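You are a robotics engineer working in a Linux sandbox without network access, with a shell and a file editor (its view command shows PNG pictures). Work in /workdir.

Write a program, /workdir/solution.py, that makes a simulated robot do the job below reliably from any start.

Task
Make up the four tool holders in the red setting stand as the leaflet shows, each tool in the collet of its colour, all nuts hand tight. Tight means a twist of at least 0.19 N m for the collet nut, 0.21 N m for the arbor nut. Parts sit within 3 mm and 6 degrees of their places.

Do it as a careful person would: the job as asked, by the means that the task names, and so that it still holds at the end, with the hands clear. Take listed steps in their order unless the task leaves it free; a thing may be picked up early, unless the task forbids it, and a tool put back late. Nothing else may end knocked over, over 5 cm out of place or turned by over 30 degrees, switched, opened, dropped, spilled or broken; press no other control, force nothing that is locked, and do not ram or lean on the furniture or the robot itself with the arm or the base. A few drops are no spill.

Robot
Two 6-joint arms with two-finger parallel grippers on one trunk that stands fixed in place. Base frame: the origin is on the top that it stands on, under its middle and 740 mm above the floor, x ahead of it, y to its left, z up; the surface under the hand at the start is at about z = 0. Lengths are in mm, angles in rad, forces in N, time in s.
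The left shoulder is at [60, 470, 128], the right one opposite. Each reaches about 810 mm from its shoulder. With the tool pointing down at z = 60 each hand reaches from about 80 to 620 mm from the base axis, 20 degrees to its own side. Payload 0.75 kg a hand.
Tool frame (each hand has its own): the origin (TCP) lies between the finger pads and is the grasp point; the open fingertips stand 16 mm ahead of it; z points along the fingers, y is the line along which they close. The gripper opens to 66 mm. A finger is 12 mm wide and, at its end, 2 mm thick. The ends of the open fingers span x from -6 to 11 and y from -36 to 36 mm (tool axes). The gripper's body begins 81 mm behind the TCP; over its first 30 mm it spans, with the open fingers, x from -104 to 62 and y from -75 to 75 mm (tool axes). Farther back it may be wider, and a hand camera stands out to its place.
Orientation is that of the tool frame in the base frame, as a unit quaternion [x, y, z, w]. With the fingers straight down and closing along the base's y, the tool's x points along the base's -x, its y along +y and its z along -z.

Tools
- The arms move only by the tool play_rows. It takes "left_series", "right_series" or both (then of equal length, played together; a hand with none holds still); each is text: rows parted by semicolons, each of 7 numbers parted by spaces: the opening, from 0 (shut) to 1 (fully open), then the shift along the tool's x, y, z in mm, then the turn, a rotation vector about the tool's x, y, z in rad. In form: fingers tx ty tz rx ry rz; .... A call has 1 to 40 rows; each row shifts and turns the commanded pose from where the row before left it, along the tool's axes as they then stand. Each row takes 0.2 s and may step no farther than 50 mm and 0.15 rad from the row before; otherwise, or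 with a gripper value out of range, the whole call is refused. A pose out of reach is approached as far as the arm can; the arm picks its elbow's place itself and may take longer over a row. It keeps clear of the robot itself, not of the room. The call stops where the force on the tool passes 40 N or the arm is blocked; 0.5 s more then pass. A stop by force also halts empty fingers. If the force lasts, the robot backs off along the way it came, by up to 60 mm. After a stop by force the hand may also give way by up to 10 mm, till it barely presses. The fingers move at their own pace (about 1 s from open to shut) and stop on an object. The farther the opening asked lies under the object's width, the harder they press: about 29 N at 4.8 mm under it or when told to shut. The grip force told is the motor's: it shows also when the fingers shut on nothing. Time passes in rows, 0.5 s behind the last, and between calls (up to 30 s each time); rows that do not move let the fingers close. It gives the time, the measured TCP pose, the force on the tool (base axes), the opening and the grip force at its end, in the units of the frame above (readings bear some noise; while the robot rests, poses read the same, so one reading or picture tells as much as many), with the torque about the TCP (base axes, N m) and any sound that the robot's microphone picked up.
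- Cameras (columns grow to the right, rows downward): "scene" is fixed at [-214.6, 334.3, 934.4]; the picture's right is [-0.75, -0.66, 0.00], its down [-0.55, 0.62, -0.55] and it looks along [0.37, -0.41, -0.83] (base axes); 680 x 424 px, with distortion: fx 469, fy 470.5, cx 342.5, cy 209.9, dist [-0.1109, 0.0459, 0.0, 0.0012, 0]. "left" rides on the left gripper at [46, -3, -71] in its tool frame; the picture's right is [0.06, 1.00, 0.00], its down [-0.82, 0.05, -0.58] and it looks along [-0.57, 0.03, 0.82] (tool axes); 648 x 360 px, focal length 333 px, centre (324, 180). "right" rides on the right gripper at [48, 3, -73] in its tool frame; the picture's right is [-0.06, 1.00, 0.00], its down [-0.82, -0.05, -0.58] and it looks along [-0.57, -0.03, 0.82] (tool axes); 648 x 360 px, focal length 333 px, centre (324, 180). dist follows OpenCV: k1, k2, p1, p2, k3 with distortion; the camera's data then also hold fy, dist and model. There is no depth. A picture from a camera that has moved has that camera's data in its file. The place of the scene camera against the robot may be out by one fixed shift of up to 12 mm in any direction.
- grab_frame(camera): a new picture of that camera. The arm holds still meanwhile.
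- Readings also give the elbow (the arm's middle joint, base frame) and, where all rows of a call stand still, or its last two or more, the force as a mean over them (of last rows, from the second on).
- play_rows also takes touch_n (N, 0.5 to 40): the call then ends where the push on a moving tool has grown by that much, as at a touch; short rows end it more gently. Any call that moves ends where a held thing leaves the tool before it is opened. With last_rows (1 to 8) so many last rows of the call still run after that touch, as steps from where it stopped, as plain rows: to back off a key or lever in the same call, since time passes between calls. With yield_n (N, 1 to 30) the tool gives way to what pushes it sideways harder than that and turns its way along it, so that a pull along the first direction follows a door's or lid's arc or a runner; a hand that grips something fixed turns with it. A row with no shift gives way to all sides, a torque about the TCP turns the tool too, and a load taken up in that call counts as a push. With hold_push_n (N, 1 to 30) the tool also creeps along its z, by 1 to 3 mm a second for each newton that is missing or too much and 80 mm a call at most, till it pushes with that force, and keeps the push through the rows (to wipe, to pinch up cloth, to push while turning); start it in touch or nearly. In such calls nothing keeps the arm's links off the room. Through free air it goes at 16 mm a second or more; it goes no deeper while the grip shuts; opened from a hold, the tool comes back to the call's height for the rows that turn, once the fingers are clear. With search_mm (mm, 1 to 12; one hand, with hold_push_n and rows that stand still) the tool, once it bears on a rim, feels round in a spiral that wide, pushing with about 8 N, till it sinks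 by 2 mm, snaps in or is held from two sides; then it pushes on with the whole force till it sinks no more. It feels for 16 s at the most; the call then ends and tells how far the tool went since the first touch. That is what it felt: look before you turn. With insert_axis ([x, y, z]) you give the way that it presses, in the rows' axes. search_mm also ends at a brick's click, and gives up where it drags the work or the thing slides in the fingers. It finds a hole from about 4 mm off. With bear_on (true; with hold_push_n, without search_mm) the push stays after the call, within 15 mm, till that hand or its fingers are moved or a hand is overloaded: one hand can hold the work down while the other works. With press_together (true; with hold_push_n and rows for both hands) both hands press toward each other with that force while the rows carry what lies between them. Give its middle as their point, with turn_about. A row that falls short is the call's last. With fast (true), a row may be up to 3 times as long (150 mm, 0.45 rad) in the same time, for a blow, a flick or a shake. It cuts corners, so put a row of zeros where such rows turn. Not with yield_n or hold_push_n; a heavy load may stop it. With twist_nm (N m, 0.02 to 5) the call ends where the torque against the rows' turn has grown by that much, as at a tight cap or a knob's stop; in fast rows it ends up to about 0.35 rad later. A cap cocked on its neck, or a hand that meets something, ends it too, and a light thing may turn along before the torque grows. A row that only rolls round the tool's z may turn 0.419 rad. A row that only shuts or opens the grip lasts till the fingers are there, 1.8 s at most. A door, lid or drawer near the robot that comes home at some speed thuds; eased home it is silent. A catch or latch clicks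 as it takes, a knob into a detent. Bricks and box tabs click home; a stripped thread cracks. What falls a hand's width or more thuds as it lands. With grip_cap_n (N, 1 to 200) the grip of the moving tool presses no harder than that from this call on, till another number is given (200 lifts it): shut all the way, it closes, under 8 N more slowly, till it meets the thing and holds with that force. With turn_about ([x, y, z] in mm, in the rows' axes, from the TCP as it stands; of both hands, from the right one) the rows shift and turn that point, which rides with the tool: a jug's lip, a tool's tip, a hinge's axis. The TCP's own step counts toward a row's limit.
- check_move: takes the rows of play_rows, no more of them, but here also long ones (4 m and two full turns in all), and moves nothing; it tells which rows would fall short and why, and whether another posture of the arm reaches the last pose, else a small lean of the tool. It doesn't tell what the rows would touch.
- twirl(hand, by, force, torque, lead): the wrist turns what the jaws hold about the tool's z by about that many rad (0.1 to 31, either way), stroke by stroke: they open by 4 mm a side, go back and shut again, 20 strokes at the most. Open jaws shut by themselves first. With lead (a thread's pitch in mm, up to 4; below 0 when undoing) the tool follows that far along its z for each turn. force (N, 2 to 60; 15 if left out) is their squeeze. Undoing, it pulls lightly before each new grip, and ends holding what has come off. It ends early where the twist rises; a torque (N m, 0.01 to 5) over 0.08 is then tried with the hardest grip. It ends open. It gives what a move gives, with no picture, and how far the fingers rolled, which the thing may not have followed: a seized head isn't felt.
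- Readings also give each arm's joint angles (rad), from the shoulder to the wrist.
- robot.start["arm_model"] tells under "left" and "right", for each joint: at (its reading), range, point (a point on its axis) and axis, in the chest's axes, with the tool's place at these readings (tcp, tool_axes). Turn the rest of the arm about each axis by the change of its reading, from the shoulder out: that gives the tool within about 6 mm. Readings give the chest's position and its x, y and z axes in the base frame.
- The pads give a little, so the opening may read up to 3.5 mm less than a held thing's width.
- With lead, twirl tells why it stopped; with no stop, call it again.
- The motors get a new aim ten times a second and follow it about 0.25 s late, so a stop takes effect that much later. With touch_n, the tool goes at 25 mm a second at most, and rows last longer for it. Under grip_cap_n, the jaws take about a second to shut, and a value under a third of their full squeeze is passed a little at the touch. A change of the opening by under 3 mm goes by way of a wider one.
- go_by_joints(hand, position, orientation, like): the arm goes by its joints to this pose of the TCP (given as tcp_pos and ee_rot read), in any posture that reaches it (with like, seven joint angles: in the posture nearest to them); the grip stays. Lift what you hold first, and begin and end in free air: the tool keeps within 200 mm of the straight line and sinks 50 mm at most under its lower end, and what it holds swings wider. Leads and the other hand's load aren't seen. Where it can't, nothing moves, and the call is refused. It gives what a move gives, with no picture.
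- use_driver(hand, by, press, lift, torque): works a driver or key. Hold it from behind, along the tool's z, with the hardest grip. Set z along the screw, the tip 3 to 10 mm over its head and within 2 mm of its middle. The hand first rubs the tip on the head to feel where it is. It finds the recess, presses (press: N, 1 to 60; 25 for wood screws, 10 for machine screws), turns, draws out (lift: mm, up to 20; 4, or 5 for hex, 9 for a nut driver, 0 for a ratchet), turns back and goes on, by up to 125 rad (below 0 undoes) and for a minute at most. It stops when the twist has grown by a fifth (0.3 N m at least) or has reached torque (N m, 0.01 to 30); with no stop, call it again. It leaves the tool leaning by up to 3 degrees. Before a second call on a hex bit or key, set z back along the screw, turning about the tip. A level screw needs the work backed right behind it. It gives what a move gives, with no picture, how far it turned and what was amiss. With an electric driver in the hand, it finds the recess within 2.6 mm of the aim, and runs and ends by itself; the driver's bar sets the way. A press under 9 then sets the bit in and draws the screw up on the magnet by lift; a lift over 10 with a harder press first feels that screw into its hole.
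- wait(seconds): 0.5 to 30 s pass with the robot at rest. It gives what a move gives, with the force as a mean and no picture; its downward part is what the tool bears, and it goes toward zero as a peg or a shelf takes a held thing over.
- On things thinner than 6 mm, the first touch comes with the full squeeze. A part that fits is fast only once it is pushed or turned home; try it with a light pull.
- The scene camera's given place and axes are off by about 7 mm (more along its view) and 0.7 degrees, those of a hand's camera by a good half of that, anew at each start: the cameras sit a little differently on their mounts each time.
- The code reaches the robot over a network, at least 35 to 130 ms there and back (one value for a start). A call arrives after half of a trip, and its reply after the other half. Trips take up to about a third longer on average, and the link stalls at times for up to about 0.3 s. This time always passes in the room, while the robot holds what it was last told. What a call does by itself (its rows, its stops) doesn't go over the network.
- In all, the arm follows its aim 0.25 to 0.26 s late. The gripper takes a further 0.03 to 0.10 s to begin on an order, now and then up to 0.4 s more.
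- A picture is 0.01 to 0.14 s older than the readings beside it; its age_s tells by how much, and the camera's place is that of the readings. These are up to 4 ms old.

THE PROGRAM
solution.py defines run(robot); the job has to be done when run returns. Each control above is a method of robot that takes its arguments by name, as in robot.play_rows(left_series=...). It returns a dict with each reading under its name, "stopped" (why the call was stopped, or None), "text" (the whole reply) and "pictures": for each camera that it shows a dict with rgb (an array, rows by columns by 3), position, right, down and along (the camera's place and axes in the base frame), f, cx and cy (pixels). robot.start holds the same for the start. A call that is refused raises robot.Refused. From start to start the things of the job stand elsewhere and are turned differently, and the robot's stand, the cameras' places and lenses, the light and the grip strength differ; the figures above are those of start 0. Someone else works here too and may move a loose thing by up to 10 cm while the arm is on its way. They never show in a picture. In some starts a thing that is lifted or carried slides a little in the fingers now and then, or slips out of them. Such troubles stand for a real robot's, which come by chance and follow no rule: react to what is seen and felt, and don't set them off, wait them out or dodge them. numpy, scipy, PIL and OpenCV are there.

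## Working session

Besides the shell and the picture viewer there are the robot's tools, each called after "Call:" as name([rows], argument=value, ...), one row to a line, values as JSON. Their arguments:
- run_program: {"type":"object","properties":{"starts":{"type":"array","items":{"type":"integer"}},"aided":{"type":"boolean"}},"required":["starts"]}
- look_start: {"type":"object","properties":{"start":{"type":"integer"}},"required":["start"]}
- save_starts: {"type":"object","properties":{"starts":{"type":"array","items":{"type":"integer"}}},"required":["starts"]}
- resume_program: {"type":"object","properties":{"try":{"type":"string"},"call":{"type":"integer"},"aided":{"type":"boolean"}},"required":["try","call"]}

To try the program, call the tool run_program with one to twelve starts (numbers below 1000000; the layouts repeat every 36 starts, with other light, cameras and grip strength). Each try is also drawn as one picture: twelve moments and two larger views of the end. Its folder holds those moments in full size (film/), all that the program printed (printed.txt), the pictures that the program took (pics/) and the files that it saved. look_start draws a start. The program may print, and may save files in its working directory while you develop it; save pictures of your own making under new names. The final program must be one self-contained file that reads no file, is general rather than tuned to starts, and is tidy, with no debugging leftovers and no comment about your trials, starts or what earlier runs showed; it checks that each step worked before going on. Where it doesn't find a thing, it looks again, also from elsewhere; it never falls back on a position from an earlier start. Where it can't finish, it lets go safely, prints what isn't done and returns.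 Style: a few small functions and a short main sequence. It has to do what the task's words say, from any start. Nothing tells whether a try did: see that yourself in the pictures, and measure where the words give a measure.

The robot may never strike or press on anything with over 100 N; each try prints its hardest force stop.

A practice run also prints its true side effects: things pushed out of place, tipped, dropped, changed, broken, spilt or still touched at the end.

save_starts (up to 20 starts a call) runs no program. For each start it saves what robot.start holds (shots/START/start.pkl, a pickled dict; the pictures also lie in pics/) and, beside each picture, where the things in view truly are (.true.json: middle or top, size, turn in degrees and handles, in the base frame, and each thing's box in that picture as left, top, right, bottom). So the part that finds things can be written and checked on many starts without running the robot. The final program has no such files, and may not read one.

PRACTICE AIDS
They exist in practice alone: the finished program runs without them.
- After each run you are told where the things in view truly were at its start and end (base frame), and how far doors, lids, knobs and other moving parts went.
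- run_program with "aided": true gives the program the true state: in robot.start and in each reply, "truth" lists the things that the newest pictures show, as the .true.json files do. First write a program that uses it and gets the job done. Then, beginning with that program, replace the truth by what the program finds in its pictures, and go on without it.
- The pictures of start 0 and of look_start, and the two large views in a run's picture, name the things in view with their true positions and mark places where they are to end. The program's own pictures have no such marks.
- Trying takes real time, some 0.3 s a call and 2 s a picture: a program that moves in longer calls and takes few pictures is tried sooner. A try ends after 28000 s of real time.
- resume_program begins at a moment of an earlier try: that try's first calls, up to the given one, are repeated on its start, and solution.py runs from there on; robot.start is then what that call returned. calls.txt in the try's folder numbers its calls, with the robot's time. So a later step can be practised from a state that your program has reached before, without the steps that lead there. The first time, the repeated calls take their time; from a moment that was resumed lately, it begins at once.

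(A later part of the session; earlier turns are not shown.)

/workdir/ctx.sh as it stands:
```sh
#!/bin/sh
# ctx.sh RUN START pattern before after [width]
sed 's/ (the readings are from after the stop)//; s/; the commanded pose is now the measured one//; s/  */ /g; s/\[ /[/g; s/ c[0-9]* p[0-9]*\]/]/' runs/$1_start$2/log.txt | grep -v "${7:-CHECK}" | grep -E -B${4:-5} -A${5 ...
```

```bash
cd /workdir && cat src/b_solids.py && cat dev/hooks.py dev/r9.py && cat final.py
```

```text
# ---------------------------------------------------------------- shapes

# Look of each material: hue and its tolerance (degrees), range of saturation, range of brightness (table = 1).
MATERIALS = {
    "any": (0, 999, -1, 9, -1, 99),
    "steel": (0, 999, -1, 9, -1, 99),
    "dark": (0, 999, -1, 9, -1, 0.55),
    "white": (0, 999, -1, 0.2, 0.6, 99),
    "red": (4, 14, 0.45, 9, 0.15, 99),
    "wood": (32, 10, 0.22, 0.6, 0.5, 99),
    "yellow": (51, 14, 0.45, 9, 0.45, 99),
    "brass": (40, 15, 0.5, 9, 0.2, 99),
    "green": (115, 45, 0.28, 9, 0.15, 99),
    "teal": (180, 14, 0.25, 9, 0.15, 99),
    "blue": (224, 18, 0.3, 9, 0.15, 99),
}
NAMES = list(MATERIALS)
LOOKS = np.array(list(MATERIALS.values()), np.float32)


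class Solid:
    """A turned part. Its outline lists (radius, height, material from there on): outward, up and back in."""

    def __init__(self, *outline):
        self.start = np.array([corner[:2] for corner in outline], float)
        step = np.roll(self.start, -1, 0) - self.start
        self.size = length(step)
        self.way = unit(step)
        self.normal = self.way[:, ::-1] * [1, -1]
        self.offset = (self.normal * self.start).sum(1)
        self.material = np.array([NAMES.index(corner[2]) for corner in outline])
        self.radius, self.top = self.start.max(0)
        self.bottom = self.start[:, 1].min()
        self.middle = (self.top + self.bottom) / 2
        self.bound = np.hypot(self.radius, self.top - self.middle)
        self.skin = self.surface(2.0)

    def surface(self, step):
        """Points spread over the surface."""
        rings = np.vstack([a + span(0, size, step)[:, None] * way for a, way, size in zip(self.start, self.way, self.size)])
        points = [(r * np.cos(a), r * np.sin(a), h) for r, h in rings for a in circle(int(2 * np.pi * r / step) + 1)]
        return np.array(points)

    def holds(self, points):
        """Whether points lie well inside the material."""
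        inside = cv2.erode(cv2.fillPoly(np.zeros((200, 64), np.uint8), [np.round(self.start + [0, 80]).astype(np.int32)], 1), np.ones((5, 5)))
        return inside[np.clip(points[:, Z] + 80.5, 0, 199).astype(int), np.minimum(length(points[:, :2]) + 0.5, 63).astype(int)] > 0

    def cast(self, eye, rays):
        """Distance to the surface along unit rays (infinite for a miss) and the stretch of the outline that is hit."""
        out, up = self.normal.T
        a, b, c = (rays[:, :2] ** 2).sum(1)[:, None], rays[:, :2] @ eye[:2, None], eye[:2] @ eye[:2]
        u, v = self.offset - up * eye[2], up * rays[:, 2:]
        root = out ** 2 * (b * b - a * c) + 2 * b * u * v + a * u * u + c * v * v
        reach = -(out ** 2 * b + u * v + out * np.sqrt(np.abs(root))) / (out ** 2 * a - v * v + 1e-15)
        r = np.sqrt(np.abs(a * reach ** 2 + 2 * b * reach + c)) - self.start[:, 0]
        h = eye[2] + reach * rays[:, 2:] - self.start[:, 1]
        along = r * self.way[:, 0] + h * self.way[:, 1]
        hit = (root >= -1e-9) & (reach > 0) & (np.abs(r * out + h * up) < 0.01) & (along >= 0) & (along <= self.size)
        reach = np.where(hit, reach, np.inf)
        return reach.min(1), reach.argmin(1)

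    def edges(self, eye, step):
        """Points on rims and contours as seen from the eye, their tangents and the two stretches that meet there."""
        points, tangents, stretches = [], [], []
        for i, ((r, h), (out, up), way) in enumerate(zip(self.start, self.normal, self.way)):
            if r > 0:
                a = circle(int(np.clip(2 * np.pi * r / step, 12, 64)))
                points.append(np.c_[r * np.cos(a), r * np.sin(a), h + 0 * a])
                tangents.append(np.c_[-np.sin(a), np.cos(a), 0 * a])
                stretches.append(np.tile([i, (i - 1) % len(self.start)], (len(a), 1)))
            cosine = (self.offset[i] - up * eye[2]) / (out * length(eye[:2]) + 1e-9)
            if out > 0.3 and abs(cosine) < 1:
                count = int(np.clip(self.size[i] / step, 1, 16))
                line = self.start[i] + (np.arange(count)[:, None] + 0.5) / count * self.size[i] * way
                for a in np.arctan2(eye[1], eye[0]) + np.array([-1, 1]) * np.arccos(cosine):
                    points.append(line[:, [0, 0, 1]] * [np.cos(a), np.sin(a), 1])
                    tangents.append(np.tile(way[[0, 0, 1]] * [np.cos(a), np.sin(a), 1], (count, 1)))
                    stretches.append(np.full((count, 2), i))
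        return np.vstack(points), np.vstack(tangents), np.vstack(stretches)


def ring(inner, outer, height, wall, face):
    """A ring; its radii are given at the bottom and at the top."""
    return Solid((inner[0], 0, face), (outer[0], 0, wall), (outer[1], height, face), (inner[1], height, wall))


def holder(*nose):
    """A steep-taper holder; its origin lies on the face of the flange that rests on the pot."""
    return Solid((0, -70, "steel"), (4, -70, "steel"), (5.5, -67, "steel"), (5.5, -63, "steel"), (3.5, -61, "steel"),
                 (3.5, -53, "steel"), (8, -53, "steel"), (16.1, 0, "dark"), (22.75, 0, "dark"), (22.75, 19.9, "dark"),
                 *[(r, h, "steel") for r, h in nose])


def collet(bore, colour):
    return Solid((bore, 0, "steel"), (9.3, 0, "steel"), (12.3, 21, colour), (12.5, 21, colour), (12.5, 30.8, colour),
                 (9.8, 30.8, colour), (9.5, 33.8, colour), (bore + 1.1, 33.8, colour), (bore, 32.5, colour), (bore, 21, "steel"))


BAND = 43.5, 51.3


def cutter(radius, height, colour, flutes="steel"):
    """A cutter: its shank, a coloured band and the flutes."""
    return Solid((0, 0, "steel"), (radius, 0, "steel"), (radius, BAND[0], colour), (radius, BAND[1], "steel"),
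                 (radius, 53, flutes), (radius, height, "steel"), (0, height, "steel"))


def socket(radius):
    """The wood around a hole in the board, made for a cutter of some radius."""
    return ring((radius + 0.7,) * 2, (20, 20), 16, "any", "any")


POT = Solid((8, 13, "red"), (26.66, 13, "red"), (26.66, 83.4, "red"), (26.06, 84, "red"), (17.08, 84, "red"))
POT_PITCH = 85.0
CHUCK = holder((16, 19.9), (16, 43.5), (15.55, 55.5), (13.55, 55.5), (9.7, 34.2), (0, 34.2))
ARBOR = holder((17.9, 19.9), (17.9, 34.2), (8, 34.2), (8, 71.6), (5.8, 71.6), (5.8, 83.3), (0, 83.3))
COLLET_NUT = Solid((16, 0, "dark"), (21.25, 0, "dark"), (21.25, 16, "dark"), (19.6, 17.7, "dark"), (19.15, 21.6, "dark"),
                   (11, 21.6, "dark"), (11, 16.3, "dark"), (16, 16.3, "dark"))
BRUSH = Solid((9.05, 0, "steel"), (15.5, 0, "teal"), (27.3, 0.5, "any"), (27.4, 12.5, "teal"), (15.5, 14.2, "steel"), (9.1, 14.2, "steel"))
RACK_POT = Solid((8, 10, "any"), (26.5, 10, "any"), (26.5, 80, "white"), (17.3, 80, "any"))
RACK_PITCH = 90.0


class Kind:
    """A kind of part. Its mark is the material that it is sought by; the mark's middle lies at some height of its axis."""

    def __init__(self, name, solid, count, mark, mark_height):
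        self.name, self.solid, self.count, self.mark, self.mark_height = name, solid, count, mark, mark_height
        self.edge_points, self.tangents, self.face_points, self.signs = map(np.float32, zip(*map(self.aspect, span(0.02, 3.12, 0.2))))

    def aspect(self, lean, count=40):
        """The part as seen at an angle to its axis: edge points, their tangents, and points on (+) and off (-) its mark."""
        eye = np.array([300 * np.sin(lean), 0, 300 * np.cos(lean) + self.mark_height])
        points, tangents, _ = self.solid.edges(eye, 3.0)
        seen = self.solid.cast(eye, unit(points - eye))[0] > length(points - eye) - 1.5
        edges = spread(np.c_[points, tangents][seen], count)
        faces = np.vstack([self.solid.skin, self.solid.skin * [1.3, 1.3, 1]])
        reach, stretch = self.solid.cast(eye, unit(faces - eye))
        seen = reach > length(faces - eye) - 1
        marked = np.isfinite(reach) & (self.solid.material[stretch] == NAMES.index(self.mark))
        on = faces[seen & marked] if np.any(seen & marked) else self.mark_height * UP[None]
        faces = np.vstack([spread(on, 12), spread(faces[seen & ~marked], 12)])
        return edges[:, :3] - self.mark_height * UP, edges[:, 3:], faces - self.mark_height * UP, np.repeat([1 / 12, -1 / 12], 12)


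KINDS = {kind.name: kind for kind in [
    Kind("brush", BRUSH, 1, "teal", 12),
    Kind("arbor nut", ring((7.2, 6.35), (15.2, 15.55), 13.8, "red", "red"), 1, "red", 10),
    Kind("yellow collet", collet(4.3, "yellow"), 1, "yellow", 28),
    Kind("blue collet", collet(5.3, "blue"), 1, "blue", 28),
    Kind("green collet", collet(6.3, "green"), 1, "green", 28),
    Kind("collet nut", COLLET_NUT, 3, "dark", 14),
    Kind("washer", ring((8.6, 8.3), (17.7, 17.9), 9, "steel", "white"), 1, "white", 8),
    Kind("spacer", ring((8.7, 9.1), (15.05, 14.6), 15.9, "brass", "steel"), 1, "brass", 10),
    Kind("reamer", cutter(5, 100, "blue"), 1, "blue", 47),
    Kind("end mill", cutter(6, 83, "green"), 1, "green", 47),
    Kind("drill", cutter(4, 95, "yellow", "brass"), 1, "yellow", 47),
    Kind("arbor", ARBOR, 1, "dark", 10),
    Kind("chuck", CHUCK, 3, "dark", 10),
]}
HOLDERS, NUTS = ("chuck", "arbor"), ("collet nut", "arbor nut")
EITHER_WAY_UP = ("spacer", "brush", "washer", "arbor nut")
COLLETS, CUTTERS = ("yellow collet", "blue collet", "green collet"), ("drill", "reamer", "end mill")

# Heights of the parts' origins over the table: when fitted, and when the fingers let go of them or begin to screw.
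SEATED = {**dict.fromkeys(HOLDERS, 84), **dict.fromkeys(COLLETS + CUTTERS, 118),
          "collet nut": 131, "spacer": 118, "brush": 134, "washer": 148, "arbor nut": 157}
LET_GO = {**SEATED, **dict.fromkeys(HOLDERS, 99), **dict.fromkeys(COLLETS, 125), "collet nut": 137, "arbor nut": 165}
KEY_HEIGHT = 7.0
WEIGHTS = {"chuck": 5.5, "arbor": 6.0, "collet nut": 1.2}


class Thing:
    """A solid at a pose. A part notes whether it is fitted and turned home, a nut also the turns that it is wound on."""

    def __init__(self, name, solid, pose):
        self.name, self.solid, self.pose = name, solid, pose
        self.fitted = self.turned = False
        self.wound = 0.0

    @property
    def centre(self):
        return place(self.pose) + self.solid.middle * self.axis

    @property
    def axis(self):
        return self.pose[:3, Z]

    def at(self, pose):
        return Thing(self.name, self.solid, pose)

    def skin(self):
        return carried(self.pose, self.solid.skin)

    def top(self):
        return self.skin()[:, Z].max()

    def underside(self):
        return self.skin()[:, Z].min()

    @property
    def mark(self):
        return place(self.pose) + KINDS[self.name].mark_height * self.axis

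    @property
    def foot(self):
        """The point of the axis that enters first."""
        return place(self.pose) + self.solid.bottom * self.axis


def overlap(thing, others):
    """Whether a thing takes up room that another one has."""
    for other in others:
        if length(other.centre - thing.centre) < thing.solid.bound + other.solid.bound:
            between = inverse(other.pose) @ thing.pose
            inside = other.solid.holds(carried(between, thing.solid.skin)), thing.solid.holds(carried(inverse(between), other.solid.skin))
            alike = other.solid is thing.solid or other.name in HOLDERS and thing.name in HOLDERS
            if max(map(np.mean, inside)) > 0.08 or alike and length(other.centre - thing.centre) < max(15, 1.2 * thing.solid.radius):
                return True
    return False


def first_hits(things, eye, rays):
    """For each ray: distance, number of the thing (-1 for none), stretch and material of the first surface."""
    reach = np.full(len(rays), np.inf)
    which, stretch, material = np.full(len(rays), -1), np.full(len(rays), -1), np.zeros(len(rays), int)
    for number, thing in enumerate(things):
        offset = thing.centre - eye
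        near = np.flatnonzero(offset @ offset - np.maximum(rays @ offset, 0) ** 2 < thing.solid.bound ** 2)
        if len(near):
            turn = thing.pose[:3, :3]
            distance, hit = thing.solid.cast((eye - place(thing.pose)) @ turn, rays[near] @ turn)
            nearer = distance < reach[near]
            near, hit = near[nearer], hit[nearer]
            reach[near], which[near], stretch[near], material[near] = distance[nearer], number, hit, thing.solid.material[hit]
    return reach, which, stretch, material


# ---- development hooks
import pickle as _pk, time as _time, os as _os
np.set_printoptions(suppress=True, linewidth=200, precision=2)
_LOG=open('log.txt','w'); _T=[0.0]; _N=[0]; _CALLS=[0]; _TRUTH=[None]; _MOV=[]
_CK=[0]; _HL=open('held.txt','w'); _ARMS=[]
_init=Arm.__init__
def init(s,*a): _init(s,*a); _ARMS.append(s)
Arm.__init__=init
def dbg(*a):
    print('[%6.1f c%d p%d]'%(_T[0],_CALLS[0],_N[0]),*a,file=_LOG,flush=True)
class Spy:
    def __init__(s,robot): s._r=robot; s.start=robot.start; s.Refused=robot.Refused; _TRUTH[0]=robot.start.get('truth')
    def __getattr__(s,name):
        f=getattr(s._r,name)
        def call(**kw):
            r=f(**kw); _CALLS[0]+=1; _T[0]=r.get('t',_T[0])
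            if r.get('truth'): _TRUTH[0]=r['truth']
            if name=='check_move':
                if "every row is in reach" not in r["text"] and _CK[0]!=int(_T[0]): _CK[0]=int(_T[0]); dbg("  CHECK",r['text'][:300].replace('\n',' '))
                return r
            for arm in _ARMS:
                if arm.held is not None and name!='grab_frame' and _TRUTH[0]:
                    q=np.delete(r[arm.side+'_joint angles'],2)*[-arm.sign,1,1,-arm.sign,1,-arm.sign]; b=arm.held.at(arm.tool_at(q+arm.offsets)@arm.in_hand)
                    T=[t for t in _TRUTH[0] if tname(t)==b.name]; t=min(T,key=lambda t:length(t['centre']-b.centre)) if T else None
                    print('[%6.1f c%d]'%(_T[0],_CALLS[0]),name,b.name,b.centre.round(1),'%.1f'%np.degrees(np.arccos(b.axis[2])),'true',t and (t['centre'],t['tilt']),'gap',r[arm.side+'_finger_gap'],'F',r[arm.side+'_wrist_force'],file=_HL,flush=True)
            if name not in ('grab_frame','go_by_joints') and (name!='play_rows' or 'hold_push_n' in kw or r['stopped'] or 'out of reach' in r['text']):
                side=kw.get('hand') or ('left' if 'left_series' in kw else 'right')
                dbg('  CALL',name,[k for k in kw if 'series' not in k],'stopped',r['stopped'],'|',short(r,side))
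            elif name=='play_rows' and ('ound' in r['text'] or 'heard' in r['text']): dbg('  SOUND',short(r,'left' if 'left_series' in kw else 'right'))
            return r
        return call
def short(r,side):
    keep=[l for l in r['text'].split('\n') if not l.startswith(('left_','right_','chest','t:','stops so','stopped')) and 'joints allow' not in l]
    return ' '.join(keep)[:420]+' F%s T%s gap %s'%(r.get(side+'_wrist_force'),r.get(side+'_ft_torque'),r.get(side+'_finger_gap'))
_look=Arm.look
def look(s):
    v=_look(s); v.n=_N[0]; _N[0]+=1
    _os.makedirs('v',exist_ok=True); cv2.imwrite('v/%03d.png'%v.n,v.rgb[...,::-1])
    _pk.dump(dict(side=s.side,reading=v.reading,gap=v.gap,errors=s.errors,built_mount=s.built_mount,shoulder=s.built_shoulder,grey=s.lens.grey,truth=_TRUTH[0],t=_T[0],call=_CALLS[0],
                  held=None if s.held is None else (s.held.name,s.in_hand)),open('v/%03d.pkl'%v.n,'wb'))
    return v
Arm.look=look
_follow=Arm.follow
def follow(s,path,free=True,**kw):
    q0=s.reading; r=_follow(s,path,free,**kw)
    _MOV.append((s.side,q0,np.array(path)-s.offsets,s.command.copy(),s.reading,s.bias.copy(),free,None if s.held is None else (s.held.name,s.held.at(s.in_hand).centre))); return r
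Arm.follow=follow
_fit=fit_edges
def save(name,obj): _pk.dump(obj,open(name+'.pkl','wb'))
class _P(_pk.Pickler):
    def persistent_id(s,o):
        if isinstance(o,type) and globals().get(o.__name__) is o: return ('g',o.__name__)
        if isinstance(o,Spy): return ('r',)
        if isinstance(o,Solid):
            own=[k for k in KINDS if KINDS[k].solid is o]
            named=[k for k,v in globals().items() if v is o]
            return ('s',own[0]) if own else ('g',named[0]) if named else None
def checkpoint(cell,name):
    save('cal',([a.errors for a in cell.arms],cell.stand,[(s[0].side,)+s[1:] for s in cell.sightings],[a.lens.grey for a in cell.arms])); dbg([n for n in KINDS if cell.missing(n)])
    try: _P(open('ck_%s.pkl'%name,'wb')).dump((cell,_CALLS[0],_N[0],_T[0])); dbg('CHECKPOINT',name,'call',_CALLS[0])
    except Exception as e: dbg('no checkpoint',repr(e))
def restore(robot,path):
    class U(_pk.Unpickler):
        def persistent_load(s,p): return globals()[p[1]] if p[0]=='g' else robot if p[0]=='r' else KINDS[p[1]].solid
    cell,_CALLS[0],_N[0],_T[0]=U(open(path,'rb')).load(); return cell
def tr(*names):
    for t in _TRUTH[0] or []:
        if any(n in t['name'] for n in names): dbg('   TRUE',t['name'],t['centre'],'yaw',t['yaw'],'tilt',t['tilt'],t.get('foot_top_z'))

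def guarded(f):
    def run(robot):
        import traceback
        try: f(Spy(robot))
        except Exception as e:
            dbg(traceback.format_exc()); print('EXC',repr(e)[:100])
        save('mov',_MOV); dbg('END cpu %.0f rss %d'%(_time.process_time(),__import__('resource').getrusage(0).ru_maxrss//1024))
    return run
def trn(thing):
    T=[t for t in _TRUTH[0] or [] if tname(t)==thing.name]
    if T:
        t=min(T,key=lambda t:length(np.array(t['centre'])-thing.centre)); dbg('   TRUE',t['name'],t['centre'],'yaw',t['yaw'],'tilt',t['tilt'],t.get('foot_top_z'))

def tname(t): return {'collet chuck':'chuck','brush arbor':'arbor','spacer sleeve':'spacer','deburring brush':'brush','brush washer':'washer'}.get(t['name'],t['name'])
run=guarded(run)
"""Builds the clean solution.py from src/ (drops the development lines)."""
import glob, re, ast, sys
text = "".join(open(f).read() for f in sorted(glob.glob("src/[a-z]_*.py")))
lines = [l for l in text.split("\n") if not re.match(r"\s*(dbg|trn|checkpoint)\(", l)]
text = re.sub(r"\n{4,}", "\n\n\n", "\n".join(lines)).rstrip() + "\n"
ast.parse(text)
assert not re.search(r"\b(dbg|trn|checkpoint)\(|view\.n\b", text)
open(sys.argv[1] if len(sys.argv) > 1 else "solution.py", "w").write(text)
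print(len(text.split("\n")), "lines")
```

```bash
cd /workdir && cat t84.py t85.py && python t84.py 027 028 029 2>&1 | tail -70
```

```text
import glob,re,collections,sys
S=collections.defaultdict(list)
for d in sorted(sum((glob.glob('runs/%s_start*'%r) for r in sys.argv[1:]),[])):
    cur=None
    for l in open(d+'/log.txt'):
        m=re.search(r'gripped (.*) (left|right) h (\S+) tilt (\S+) gap (\S+)',l)
        if m: cur=dict(run=d[5:],name=m[1],h=m[3],tilt=m[4],gap=m[5],felt=0,notin=0,put=0,share=[],t=l[1:7],tt=[]); continue
        if cur is None: continue
        if 'felt in' in l: cur['felt']+=1
        if 'not in' in l: cur['notin']+=1
        if '] load' in l: cur['share'].append(re.search(r'share (\S+)',l)[1])
        if 'put at' in l: cur['put']=1
        if 'TRUE' in l: cur['tt'].append(int(re.search(r'tilt (\d+)',l)[1]))
        if 'let go' in l or 'stroke' in l or 'TROUBLE' in l:
            if cur['put'] or cur['notin']: S[(cur['name'] if 'collet' not in cur['name'][3:] else 'collet',cur['h'],int(cur['tilt']))].append(cur)
            cur=None
for k in sorted(S):
    v=S[k]
    if k[0] in('drill','reamer','end mill') or any(c['felt'] for c in v): print(k,len(v),'felt',sum(c['felt']>0 for c in v),'notin',sum(c['notin']>0 for c in v),'share',[c['share'][-1] for c in v][:5],[(c['run'][1:3]+'_'+c['run'][9:],c['t'],c['tt']) for c in v if c['notin']])
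import glob,re,sys,numpy as np
for d in sorted(sum((glob.glob('runs/%s_start*'%r) for r in sys.argv[1:]),[])):
    L=open(d+'/log.txt').read().split('\n')
    for i,l in enumerate(L):
        m=re.search(r'gripped (drill|reamer|end mill) (left|right) h (7.|68) tilt (\S+) gap (\S+)',l)
        if not m: continue
        looks=[x for x in L[max(0,i-12):i] if 'look '+m[1] in x][-2:]
        tl=[np.degrees(np.hypot(*np.array(re.findall(r'\[([^\]]*)\]',x)[-1].split(),float)[:2])) for x in looks]
        T=[re.search(r'tilt (\d+)',x)[1] for x in L[max(0,i-12):i] if 'TRUE '+m[1] in x][-1:]
        rest=[]
        for x in L[i+1:i+40]:
            if 'let go' in x or 'TROUBLE' in x or 'felt' in x: rest.append(x.split('] ')[1][:4]); break
            if 'believed' in x: rest.append('b'+x.split()[-1])
            if 'TRUE' in x: rest.append('t'+re.search(r'tilt (\d+)',x)[1])
        if m[4]!='0': print(d[6:8]+'_'+d[14:],m[1][:5],m[4],'true',T,'seen',np.round(tl,1),*rest)
('collet', '31', -36) 4 felt 1 notin 0 share ['0.75', '0.74', '0.78', '0.81'] []
('collet', '31', 0) 31 felt 1 notin 0 share ['0.66', '0.63', '0.52', '0.45', '0.67'] []
('collet nut', '20', 0) 112 felt 1 notin 0 share ['0.50', '0.54', '0.55', '0.51', '0.60'] []
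('drill', '62', -90) 1 felt 0 notin 0 share ['0.76'] []
('drill', '62', -75) 1 felt 0 notin 0 share ['0.27'] []
('drill', '62', 90) 1 felt 0 notin 0 share ['0.62'] []
('drill', '74', -60) 3 felt 2 notin 1 share ['0.65', '0.51', '0.22'] [('29_38', ' 674.9', [1, 1, 1, 3, 3])]
('drill', '74', -48) 7 felt 3 notin 1 share ['0.71', '0.62', '0.62', '0.61', '0.55'] [('27_22', ' 738.8', [1, 2, 2, 4, 6, 9, 6])]
('drill', '74', -36) 4 felt 1 notin 1 share ['0.00', '0.42', '0.00', '0.11'] [('29_31', ' 824.1', [0, 1, 5, 7, 15, 16, 16])]
('drill', '74', 0) 10 felt 0 notin 0 share ['0.65', '0.72', '0.75', '0.70', '0.67'] []
('drill', '74', 24) 9 felt 3 notin 1 share ['0.49', '0.70', '0.79', '0.77', '0.72'] [('27_24', ' 782.0', [1, 1, 7, 8, 8, 10, 11])]
('end mill', '62', -105) 1 felt 0 notin 0 share ['0.69'] []
('end mill', '62', -75) 1 felt 0 notin 0 share ['0.85'] []
('end mill', '68', -36) 2 felt 1 notin 0 share ['0.00', '0.73'] []
('end mill', '68', 0) 15 felt 0 notin 0 share ['0.76', '0.67', '0.73', '0.71', '0.80'] []
('end mill', '68', 12) 3 felt 1 notin 0 share ['0.82', '0.62', '0.75'] []
('end mill', '68', 24) 3 felt 1 notin 0 share ['0.68', '0.40', '0.76'] []
('reamer', '76', -48) 4 felt 1 notin 1 share ['0.61', '0.53', '0.35', '0.23'] [('28_35', ' 844.7', [0, 1, 2, 1, 2])]
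('reamer', '76', -36) 3 felt 1 notin 0 share ['0.00', '0.65', '0.00'] []
('reamer', '76', 0) 9 felt 0 notin 0 share ['0.82', '0.84', '0.84', '0.61', '0.41'] []
('reamer', '76', 12) 2 felt 0 notin 0 share ['0.65', '0.64'] []
('reamer', '76', 24) 7 felt 2 notin 1 share ['0.73', '0.72', '0.46', '0.78', '0.63'] [('27_23', ' 824.4', [0, 1, 3, 2, 1])]
('spacer', '19', 0) 22 felt 2 notin 0 share ['0.55', '0.60', '0.60', '0.55', '0.58'] []
('washer', '18', 0) 21 felt 2 notin 0 share ['0.46', '0.44', '0.47', '0.42', '0.44'] []
```

```bash
cd /workdir && cat src/c_vision.py | sed -n 1,224p
```

```text
# ---------------------------------------------------------------- pictures

WIDTH, HEIGHT = 648, 360
# Outline of a finger as its camera sees it: tool x, y beyond half the opening, z.
FINGER_OUTLINE = np.array([[18.5, 27.8, -40], [8.2, 0.3, 16], [-1.5, -0.3, 16], [-21.2, 4.4, -50]])


# Plans of the table have rows along x and columns along y.
PLAN_CORNER, PLAN_SHAPE, PLAN_CELL = np.array([-120.0, -860.0]), (440, 820), 2.0


def plan_cells(points):
    index = np.clip(np.round((points[..., :2] - PLAN_CORNER) / PLAN_CELL), 0, np.array(PLAN_SHAPE) - 1).astype(int)
    return index[..., 0], index[..., 1]


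def plan_points(marked, height):
    """The marked cells of a plan as points on a level."""
    cells = np.argwhere(marked)
    return np.c_[cells * PLAN_CELL + PLAN_CORNER, np.full(len(cells), height)]


def likeness(hsv, material):
    """How well colours fit materials (by number), from 0 to 1."""
    hue, tolerance, pale, rich, dim, bright = np.moveaxis(LOOKS[material], -1, 0)
    h, s, v = np.moveaxis(hsv, -1, 0)
    margin = np.minimum((tolerance - np.abs((h - hue + 180) % 360 - 180)) / 8, np.minimum(s - pale, rich - s) / 0.2)
    return np.clip(0.5 + np.minimum(margin, np.minimum(v - dim, bright - v) / 0.2), 0, 1)


def sample(image, pixels):
    """Values of a picture between its pixels; these come as a table of rows and columns."""
    return cv2.remap(image, pixels.astype(np.float32), None, cv2.INTER_LINEAR, borderMode=cv2.BORDER_REPLICATE)


class View:
    """A hand camera's picture. Its pose follows the arm's calibration."""

    def __init__(self, arm, rgb, reading, gap):
        self.arm, self.rgb, self.reading, self.gap = arm, rgb, reading, gap
        self.update()

    def update(self):
        self.tool = self.arm.tool_at(self.reading + self.arm.offsets)
        self.pose = self.tool @ self.arm.mount
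        self.eye = place(self.pose)
        self.free = self.arm.lens.between_fingers(self.arm.mount, self.gap)

    def project(self, points):
        return self.arm.lens.project((points - self.eye) @ self.pose[:3, :3])

    def rays(self, pixels):
        return self.arm.lens.rays(pixels) @ self.pose[:3, :3].T

    def on_level(self, pixels, height):
        rays = self.rays(pixels)
        return self.eye + rays * ((height - self.eye[Z]) / np.minimum(rays[..., 2:], -0.01))

    def shows(self, pixels):
        return lookup(self.free, pixels)

    def hsv(self, colours):
        return cv2.cvtColor((colours / self.arm.lens.grey).astype(np.float32), cv2.COLOR_RGB2HSV)

    def mask(self, material):
        return likeness(self.hsv(self.rgb), NAMES.index(material))

    @cached_property
    def grain(self):
        """For each pixel the direction across the edges near it, as a doubled angle."""
        image = np.sqrt(cv2.GaussianBlur(self.rgb, (0, 0), 0.7) / self.arm.lens.grey).astype(np.float32)
        dx, dy = cv2.Sobel(image, -1, 1, 0, scale=1 / 8), cv2.Sobel(image, -1, 0, 1, scale=1 / 8)
        energy = (dx * dx + dy * dy).sum(2, keepdims=True) + 0.03 ** 2
        return self.softened(np.dstack([(dx * dx - dy * dy).sum(2), 2 * (dx * dy).sum(2)]) / energy)

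    def softened(self, image):
        return np.atleast_3d(cv2.GaussianBlur(image.astype(np.float32), (0, 0), 1.2)) * self.free[..., None]

    def plan(self, image, height):
        """A picture of this view, laid onto a level; zero where it is not seen or too far off."""
        lens = self.arm.lens
        level = np.array([[0, PLAN_CELL, PLAN_CORNER[X]], [PLAN_CELL, 0, PLAN_CORNER[Y]], [0, 0, height], [0, 0, 1]])
        onto = np.array([[lens.focal, 0, lens.centre[0]], [0, lens.focal, lens.centre[1]], [0, 0, 1]]) @ inverse(self.pose)[:3] @ level
        plan = cv2.warpPerspective(image.astype(np.float32), onto, PLAN_SHAPE[::-1], flags=cv2.INTER_LINEAR | cv2.WARP_INVERSE_MAP)
        rows, columns = np.ogrid[:PLAN_SHAPE[0], :PLAN_SHAPE[1]]
        below = (self.eye[:2] - PLAN_CORNER) / PLAN_CELL
        near = (rows - below[X]) ** 2 + (columns - below[Y]) ** 2 < (1.6 * (self.eye[Z] - height) / PLAN_CELL) ** 2
        return plan * (near & (onto[2, 0] * columns + onto[2, 1] * rows + onto[2, 2] > 0))


def lookup(mask, pixels):
    """A picture mask at pixels; those outside take the values of its border."""
    column, row = np.moveaxis(np.clip(np.round(pixels), 0, [WIDTH - 1, HEIGHT - 1]).astype(int), -1, 0)
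    return mask[row, column]


class Lens:
    def __init__(self, picture):
        self.focal = picture["f"]
        self.centre = np.array([picture["cx"], picture["cy"]]) - 0.5
        self.grey = np.full(3, 170.0)

    def project(self, points):
        depth = points[..., 2:]
        return np.where(depth > 5, points[..., :2] / np.maximum(depth, 5) * self.focal + self.centre, -1e4)

    def rays(self, pixels):
        flat = (pixels - self.centre) / self.focal
        return unit(np.concatenate([flat, np.ones_like(flat[..., :1])], -1))

    def finger_corners(self, mount, gap, side):
        return self.project(carried(inverse(mount), (FINGER_OUTLINE + [0, gap / 2, 0]) * [1, side, 1]))

    def between_fingers(self, mount, gap):
        """The part of the picture that the fingers leave free."""
        free = np.zeros((HEIGHT, WIDTH), np.uint8)
        free[3:-3, 3:-3] = 1
        for side in (-1, 1):
            outer, upper, lower, inner = self.finger_corners(mount, gap, side)
            wedge = np.array([upper + 900 * unit(outer - upper), upper, lower, lower + 900 * unit(inner - lower)], np.int32)
            cv2.fillPoly(free, [wedge], 0)
            cv2.polylines(free, [wedge], True, 0, 9)
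        return free.astype(bool)

    def balance(self, views):
        """Takes the table's grey as the measure of colour and brightness."""
        colours = np.vstack([view.rgb[::4, ::4][view.free[::4, ::4]] for view in views]).astype(float)
        plain = colours[(np.ptp(colours, axis=1) < 0.25 * colours.max(1)) & (colours.max(1) > 70)]
        self.grey = np.median(plain, axis=0)


def visible_edges(view, things, others):
    """Edge points of the things in a view, a step across each (a pixel, or more from close by) and the materials on either side."""
    points, tangents, stretches, owners = [], [], [], []
    for number, thing in enumerate(things):
        eye = carried(inverse(thing.pose), view.eye[None])[0]
        p, t, s = thing.solid.edges(eye, 4 * max(110, length(thing.centre - view.eye)) / view.arm.lens.focal)
        points.append(carried(thing.pose, p))
        tangents.append(t @ thing.pose[:3, :3].T)
        stretches.append(s)
        owners.append(np.full(len(p), number))
    points, tangents, stretches, owners = map(np.concatenate, (points, tangents, stretches, owners))
    pixels = view.project(points)
    across = unit(view.project(points + 0.1 * tangents) - pixels)[:, ::-1] * [1, -1]
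    across *= np.maximum(1, 110 / length(points - view.eye))[:, None]
    shown = view.shows(pixels)
    points, stretches, owners, pixels, across = (a[shown] for a in (points, stretches, owners, pixels, across))
    beside = pixels + np.array([-2.2, -0.3, 0.3, 2.2])[:, None, None] * across
    _, which, stretch, material = (a.reshape(4, -1) for a in first_hits(things + others, view.eye, view.rays(beside).reshape(-1, 3)))
    face = which * 100 + stretch
    borders = ((which[1:3] == owners) & (stretch[1:3, :, None] == stretches).any(2)).any(0) & (face[1] != face[2])
    outline = (which[1] != which[2]) | (material[1] != material[2])
    wide = (face[0] == face[1]) & (face[2] == face[3])
    keep = borders & (wide | outline & (material[0] == material[1]) & (material[2] == material[3]))
    return points[keep], across[keep], material[[0, 3]].T[keep]


def find_edges(view, pixels, across, materials, window):
    """Seeks the picture's edge across each expected one: how far off it lies (pixels) and how sure it is (0 to 1)."""
    steps = np.arange(-window - 2.5, window + 2.6, 0.5)
    line = pixels[:, None] + steps[:, None] * across[:, None]
    along = across[:, None, ::-1] * [1, -1]
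    colours = sum(sample(view.rgb, line + k * along).astype(np.float32) for k in (-1, 0, 1)) / 3
    slope = length(colours[:, 2:] - colours[:, :-2]) / view.arm.lens.grey.mean()
    before, peak, after = slope[:, 2:-4], slope[:, 3:-3], slope[:, 4:-2]
    hsv = view.hsv(colours)
    first, second = likeness(hsv, materials[:, :1]), likeness(hsv, materials[:, 1:])
    distinct = (materials > NAMES.index("steel")) & (materials[:, :1] != materials[:, 1:])
    sure = peak ** 2 / (peak ** 2 + 0.08 ** 2) * (peak >= before) * (peak >= after) * view.shows(line[:, 4:-4])
    sure *= first[:, :-8] * second[:, 8:] * (1 - 0.7 * distinct[:, :1] * first[:, 8:]) * (1 - 0.7 * distinct[:, 1:] * second[:, :-8])
    best = np.arange(len(pixels)), (sure * peak ** 0.3 * np.exp(-0.5 * (steps[4:-4] / window) ** 2)).argmax(1)
    fine = 0.25 * (after - before)[best] / np.maximum(2 * peak - before - after, 1e-6)[best]
    return steps[4:-4][best[1]] + np.clip(fine, -0.25, 0.25), sure[best]


def edge_equations(view, pose, points, across):
    """Pixel positions of points fixed to a pose, and how these move across their edges with the pose's twist."""
    seen = carried(inverse(view.pose) @ pose, points)
    pixels = view.arm.lens.project(seen)
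    pull = np.c_[across, -(across * seen[:, :2]).sum(1) / seen[:, 2]] * view.arm.lens.focal / seen[:, 2:]
    pull = pull @ view.pose[:3, :3].T @ pose[:3, :3]
    return pixels, np.c_[np.cross(points, pull), pull]


def fit_edges(views, things, others, pose, doubt, windows):
    """Moves things, as one body with the given pose, onto their edges in the views.

    The doubt is the covariance of the pose's twist. Returns the new pose, the information that the pictures give
    on it and the share of the expected edges that was found.
    """
    guess, prior = pose, np.linalg.inv(doubt)
    information, share = np.zeros((6, 6)), 0.0
    for window in windows:
        moved = [thing.at(pose @ inverse(guess) @ thing.pose) for thing in things]
        found = []
        for view in views:
            points, across, materials = visible_edges(view, moved, others)
            if len(points):
                pixels = view.project(points)
                off, sure = find_edges(view, pixels, across, materials, window)
                found.append((view, carried(inverse(pose), points), across / length(across)[:, None] ** 2, pixels + off[:, None] * across, sure))
        if sum(len(entry[1]) for entry in found) < 10:
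            return guess, np.zeros((6, 6)), 0.0
        for step in range(4):
            misses, slopes = [], []
            for view, points, across, goal, _ in found:
                pixels, slope = edge_equations(view, pose, points, across)
                misses.append(((goal - pixels) * across).sum(1))
                slopes.append(slope)
            miss, slope, sure = np.concatenate(misses), np.vstack(slopes), np.concatenate([entry[4] for entry in found])
            scale = max(0.5, window / (1 + 1.5 * step))
            weight = sure / (1 + (miss / scale) ** 2) ** 2 / (1 + scale) ** 2
            information = slope.T @ (slope * weight[:, None])
            pull = slope.T @ (weight * miss) - prior @ to_twist(inverse(guess) @ pose)
            pose = pose @ from_twist(np.linalg.solve(information + prior, pull))
        share = np.mean(sure * (np.abs(miss) < 1.2))
    return pose, information, share


def doubt_of(turn, move):
    """Covariance of a twist from the standard errors of its turn and its shift."""
    return np.diag(np.r_[np.broadcast_to(turn, 3), np.broadcast_to(move, 3)].astype(float) ** 2)
```

```bash
cd /workdir && python t85.py 027 028 029; ./ctx.sh 029 31 "gripped drill" 6 50 190 | head -90
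```

```text
27_20 drill -36 true ['0'] seen [0.6 0.6] b0.2 t0 b0.7 t1 t0 let 
27_20 reame 12 true ['0'] seen [0. 0.] b0.2 t0 TROU
27_20 reame 12 true ['0'] seen [0.6 0. ] b0.5 t1 b0.6 t1 t0 let 
27_21 drill -48 true ['0'] seen [0. 0.] b0.3 t0 b0.3 t0 t0 let 
27_21 reame 24 true ['0'] seen [0. 0.] b0.1 t1 b0.3 t0 t0 let 
27_21 end m 12 true ['0'] seen [0. 0.] b0.3 t1 TROU
27_21 end m -12 true ['75'] seen [49.3 49. ] TROU
27_22 drill -48 true ['0'] seen [0.8 1.6] b1.4 t1 b0.2 t2 felt
27_22 drill -48 true ['90'] seen [49.8 49.8] TROU
27_22 reame 24 true ['0'] seen [0.6 0.6] b1.2 t1 b0.3 t0 t0 let 
27_23 drill -48 true ['0'] seen [0.8 0.6] b0.5 t1 b0.3 t1 felt
27_23 reame 24 true ['0'] seen [0.8 0.6] b0.4 t0 b0.1 t1 felt
27_23 end m 12 true ['0'] seen [0.6 0. ] b0.7 t1 b0.3 t0 t0 let 
27_24 drill 24 true ['0'] seen [0.  1.3] b1.8 t1 b0.2 t1 felt
27_29 drill 24 true ['0'] seen [0.6 1.1] b1.7 t1 b0.3 t0 t0 let 
28_21 drill -48 true ['0'] seen [0.6 0. ] b0.7 t1 b0.5 t2 t2 let 
28_21 reame 24 true ['0'] seen [0.6 0. ] b0.5 t1 b0.3 t1 felt
28_21 end m 12 true ['0'] seen [0.6 0. ] b0.2 t0 TROU
28_25 drill -48 true ['0'] seen [0.6 0.6] TROU
28_25 drill -48 true ['7'] seen [7.2 7.2] b7.2 t7 b0.3 t1 t0 let 
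28_25 reame 24 true ['0'] seen [0.8 0. ] b0.6 t1 b0.7 t0 t0 let 
28_29 drill 24 true ['0'] seen [0.6 0.6] b0.9 t1 b0.3 t0 t1 let 
28_30 drill 24 true ['0'] seen [1.7 2.3] b2.0 t0 b0.3 t2 t2 let 
28_32 drill 24 true ['0'] seen [0. 0.] b0.4 t0 b0.2 t0 t0 let 
28_32 reame -48 true ['0'] seen [0.6 0. ] b0.6 t1 b0.1 t1 t1 let 
28_32 end m 24 true ['0'] seen [0.6 0. ] b0.5 t1 b0.2 t1 felt
28_33 drill -48 true ['0'] seen [0. 0.] b0.1 t1 b0.2 t1 t1 let 
28_33 reame 24 true ['0'] seen [0.  0.6] b0.4 t0 b0.3 t0 t0 let 
28_34 drill 24 true ['0'] seen [0.6 1.1] b0.7 t0 b0.5 t0 t0 let 
28_34 reame -48 true ['0'] seen [0.6 1.3] b1.6 t1 b0.2 t0 t0 let 
28_34 end m 24 true ['0'] seen [3.2 2.6] b2.8 t1 b0.6 t2 t2 let 
28_35 drill -36 true ['0'] seen [0.8 0.8] b0.8 t1 b0.2 t1 t1 let 
28_35 reame -48 true ['0'] seen [0.8 0.6] b0.6 t0 b0.5 t1 felt
28_35 end m -36 true ['0'] seen [0.6 0.8] b0.7 t1 b0.2 t3 felt
29_28 drill 24 true ['0'] seen [0.  0.8] b0.9 t0 b0.3 t1 felt
29_30 drill 24 true ['0'] seen [0.  2.3] b2.2 t0 b0.1 t2 felt
29_31 drill -36 true ['0'] seen [2.1 2.1] b2.3 t0 b1.1 t1 felt
29_31 reame 12 true ['0'] seen [0.8 0.6] b0.1 t1 b0.5 t1 t1 let 
29_36 drill -48 true ['0'] seen [1.3 0.8] b1.2 t1 b0.2 t1 felt
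29_36 reame 24 true ['0'] seen [1.3 1.6] b1.4 t1 b0.4 t0 t1 let 
29_37 drill 24 true ['0'] seen [0.  0.6] b0.5 t1 b0.4 t1 t0 let 
29_38 drill -60 true ['0'] seen [1.8 1.1] b1.5 t1 b0.2 t1 felt
29_38 reame -36 true ['0'] seen [0.6 0.6] b0.4 t1 b0.1 t2 t3 let 
29_38 end m 24 true ['0'] seen [0.6 0.6] b0.5 t1 b0.4 t0 t1 let 
29_39 drill -36 true ['0'] seen [0. 0.] b0.4 t0 b0.1 t1 t1 let 
29_39 reame -48 true ['0'] seen [0.6 0.8] b0.5 t2 b0.4 t2 t3 let 
29_39 end m -36 true ['0'] seen [1.6 1.6] b1.3 t0 b0.1 t1 t1 let 
29_41 drill -60 true ['0'] seen [0.6 0. ] b0.4 t1 b0.3 t1 t0 let 
29_41 reame -36 true ['0'] seen [0.8 1.3] b1.7 t1 b0.1 t1 felt
29_41 end m 12 true ['0'] seen [0.  0.6] b0.2 t1 b0.3 t1 felt
29_42 drill -60 true ['0'] seen [0.8 1.3] b1.5 t1 b0.3 t1 felt
29_42 reame -36 true ['0'] seen [0.6 0.6] b0.6 t2 b0.3 t1 t1 let 
29_42 end m 12 true ['0'] seen [0.6 0.6] b0.6 t1 b0.6 t1 t2 let 
[812.2] look drill pic [111] match 0.38 [-1.03 -2.22 -0.06] at [448.95 -417.72 7.83] [0.02 0.03 1. ]
[812.2] TRUE drill [453.0, -417.0, 56.0] yaw -90.0 tilt 0 [8.0, 103.0]
[812.2] PLAN drill cost 3.3 take 1.3 from [450.1 -416.53 55.3 ] to [292.44 108.95 118. ] [0. 0. 1.]
[817.5] look drill pic [111, 112] match 0.06 [-0.26 -0.39 -0.25] at [448.51 -417.99 7.58] [0.03 0.02 1. ]
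[819.9] settle 2 [0.01 -0.95 -1.75]
[823.0] settle 3 [-0.71 0.43 -0.33]
[824.1] gripped drill right h 74 tilt -36 gap 5.5
[826.0] load drill pic 113 share 0.00 gap 5.5 [0. -0. 0. 0. -0. 0.]
[826.0] believed [450.41 -415.82 109.96] tilt 2.3
[826.0] TRUE drill [454.0, -417.0, 111.0] yaw -85.0 tilt 0 [64.0, 159.0]
[834.7] load drill pic 114 share 0.00 gap 5.6 [-0. 0. 0. 0. 0. 0.]
[834.7] believed [297.14 115.58 218.32] tilt 1.1
[834.7] TRUE drill [299.0, 112.0, 220.0] yaw 168.0 tilt 1 [172.0, 268.0]
[834.7] target share 0.46 [0.13 0.15 0.01]
[841.7] settle 8 [0.3 -0.74 0.18]
[842.9] slid to 28 [2.45 -0.58 31.56]
[844.1] slid to 22 [3.18 0.67 32.04]
[861.3] CALL play_rows ['hold_push_n', 'search_mm', 'insert_axis'] stopped None | the right tool went since the first touch: [-3.0, 4.6, -1.5] F[-1.1, -4.2, 5.9] T[-0.01, -0.12, -0.03] gap 5
[861.3] felt in [0.41 7.81 31.43]
[861.3] not in [0.55 7.96 31.43]
[861.3] TRUE drill [294.0, 107.0, 199.0] yaw 166.0 tilt 5 [151.0, 247.0]
[864.1] load drill pic 115 share 0.00 gap 4.9 [0. 0. 0. 0. 0. 0.]
[864.1] believed [293.21 110.02 209.4 ] tilt 0.3
[864.1] TRUE drill [296.0, 103.0, 213.0] yaw 166.0 tilt 7 [165.0, 261.0]
[864.1] target share 0.32 [-0.07 0.11 -0. ]
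[865.8] settle 2 [-0.13 -0.06 -0.41]
[867.0] slid to 27 [0.52 0.8 31.24]
[868.0] slid to 21 [1.2 3.92 29.94]
[879.8] CALL play_rows ['hold_push_n', 'search_mm', 'insert_axis'] stopped stopped in row 3 (right hand): it sank and bears again, or is held from two sides | the right tool went since the f
[879.8] felt in [15.05 -4.91 -25.96]
[879.8] not in [14.98 -4.81 -25.96]
[879.8] TRUE drill [308.0, 94.0, 144.0] yaw 166.0 tilt 15 [97.0, 191.0]
[883.9] load drill pic 116 share 0.00 gap 4.5 [0. -0. -0. 0. 0. -0.]
[883.9] believed [292.59 109.27 211.2 ] tilt 0.3
[883.9] TRUE drill [294.0, 99.0, 215.0] yaw 167.0 tilt 16 [168.0, 262.0]
[883.9] target share 0.07 [0.07 0.1 -0. ]
[884.8] settle 1 [-0.68 0.54 -0.2 ]
[886.0] slid to 28 [-0.03 0.04 25.49]
[887.2] slid to 15 [-0.03 -0.42 13.48]
[888.4] slid to 3 [0.73 -1.37 2.48]
[889.2] slid to 0 [0.96 -0.59 2.89]
[889.2] put at [0.96 -0.59 2.89]
[889.2] TRUE drill [295.0, 98.0, 173.0] yaw 167.0 tilt 16 [126.0, 220.0]
[891.0] let go [1.16 -0.39 1.2 ]
[896.5] look drill pic [117] match 0.00 [-0.4 0.07 -0.98] at [291.82 109.1 117.02] [0. -0. 1.]
[904.3] look drill pic [118] match 0.00 [-0.1 0.31 -2.05] at [292.39 109.31 115.95] [-0. -0. 1.]
[907.5] look drill pic [119] match 0.00 [0.03 -0.07 1.8 ] at [292.43 108.94 119.8 ] [0. -0. 1.]
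[907.5] TRUE drill [338.0, 66.0, 15.0] yaw 130.0 tilt 105 [-1.0, 32.0]
[907.5] SEARCH drill
[910.8] follow up drill 0.45 [334.63 67.58 15.15]
[920.6] found drill 0.23 [336.17 66.89 20.06] [0.92 -0.14 -0.36]
[920.6] TROUBLE the drill was not where it had been
[938.2] look drill pic [123] match 0.28 [-0.58 1.55 0.54] at [292.47 78.16 37.98] [0.91 -0.2 -0.37]
[938.2] merit 20.99 reversed 12.31
[938.2] TRUE drill [338.0, 66.0, 15.0] yaw 130.0 tilt 105 [-1.0, 32.0]
[938.2] PLAN drill cost 14.9 take 8.5 from [335.59 68.44 20.6 ] to [292.44 108.95 118. ] [0. 0. 1.]
[945.1] look drill pic [123, 124] match 0.25 [-0.01 -0.22 1.75] at [293.45 78.85 41.54] [0.89 -0.22 -0.4 ]
[946.9] settle 1 [-1.1 0.7 -0.7]
[948.2] settle 1 [-0.23 0.43 -0.08]
[949.2] gripped drill left h 62 tilt -75 gap 6.8
[951.0] load drill pic 125 share 0.38 gap 6.8 [0.03 0.01 0.04 -0.27 -0.09 0.93]
[951.0] believed [335.82 68.65 71.98] tilt 113.7
[951.0] TRUE drill [339.0, 66.0, 65.0] yaw 129.0 tilt 105 [49.0, 81.0]
[956.6] load drill pic 126 share 0.27 gap 6.7 [-0.12 -0.01 -0.33 -0.24 0.12 -0.2 ]
[956.6] believed [290.31 107.77 206.35] tilt 0.4
[956.6] TRUE drill [300.0, 113.0, 210.0] yaw 46.0 tilt 27 [166.0, 254.0]
[956.6] target share 0.45 [0.87 1.83 0.32]
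[958.3] settle 2 [0.58 0.44 -0.21]
[959.5] slid to 28 [1.11 3. 28.04]
[960.8] slid to 18 [1.68 0.57 21.62]
[962.0] slid to 12 [1.39 3.66 12.44]
[963.2] slid to 0 [2.14 0.7 3.5 ]
[963.2] put at [3.01 2.52 3.81]
[963.2] TRUE drill [305.0, 117.0, 174.0] yaw 47.0 tilt 27 [129.0, 218.0]
[965.4] SOUND heard: thud, thud F[-0.7, 1.3, -1.0] T[0.0, -0.04, 0.06] gap 24.4
[965.4] let go [1.67 2.11 0.5 ]
[975.1] look drill pic [127] match 0.00 [-0.26 -0.26 -2.3 ] at [292.34 108.51 115.7 ] [-0. 0. 1.]
[982.3] look drill pic [128] match 0.00 [-0.22 0.05 0.94] at [292.23 109.02 118.94] [-0. -0. 1.]
[985.5] look drill pic [129] match 0.00 [0.07 0.04 0.64] at [292.54 109.05 118.64] [-0. -0. 1.]
[985.5] TRUE drill [394.0, 70.0, 4.0] yaw 3.0 tilt 90 [0.0, 8.0]
[985.5] SEARCH drill
[985.5] follow up drill 0.40 [391.78 71.12 3.77]
[996.0] found drill 0.40 [366.75 76.89 51.02] [0.3 -0.82 -0.48]
[996.0] TROUBLE the drill was not where it had been
[1005.2] look drill pic [132] match 0.00 [9.61 5.7 -0.08] at [359.45 120.48 74.07] [0.36 -0.8 -0.49]
[1007.1] look drill pic [133] match 0.00 [1.45 -7.88 -0.24] at [353.76 107.93 73.87] [0.3 -0.82 -0.49]
[1017.3] look drill pic [134] match 0.00 [4.3 -1.2 0.2] at [358.71 115.46 74.09] [0.26 -0.84 -0.48]
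[1017.3] TRUE drill [394.0, 70.0, 4.0] yaw 3.0 tilt 90 [0.0, 8.0]
[1017.3] SEARCH drill
[1017.3] follow up drill 0.31 [391.05 72.48 4.01]
```

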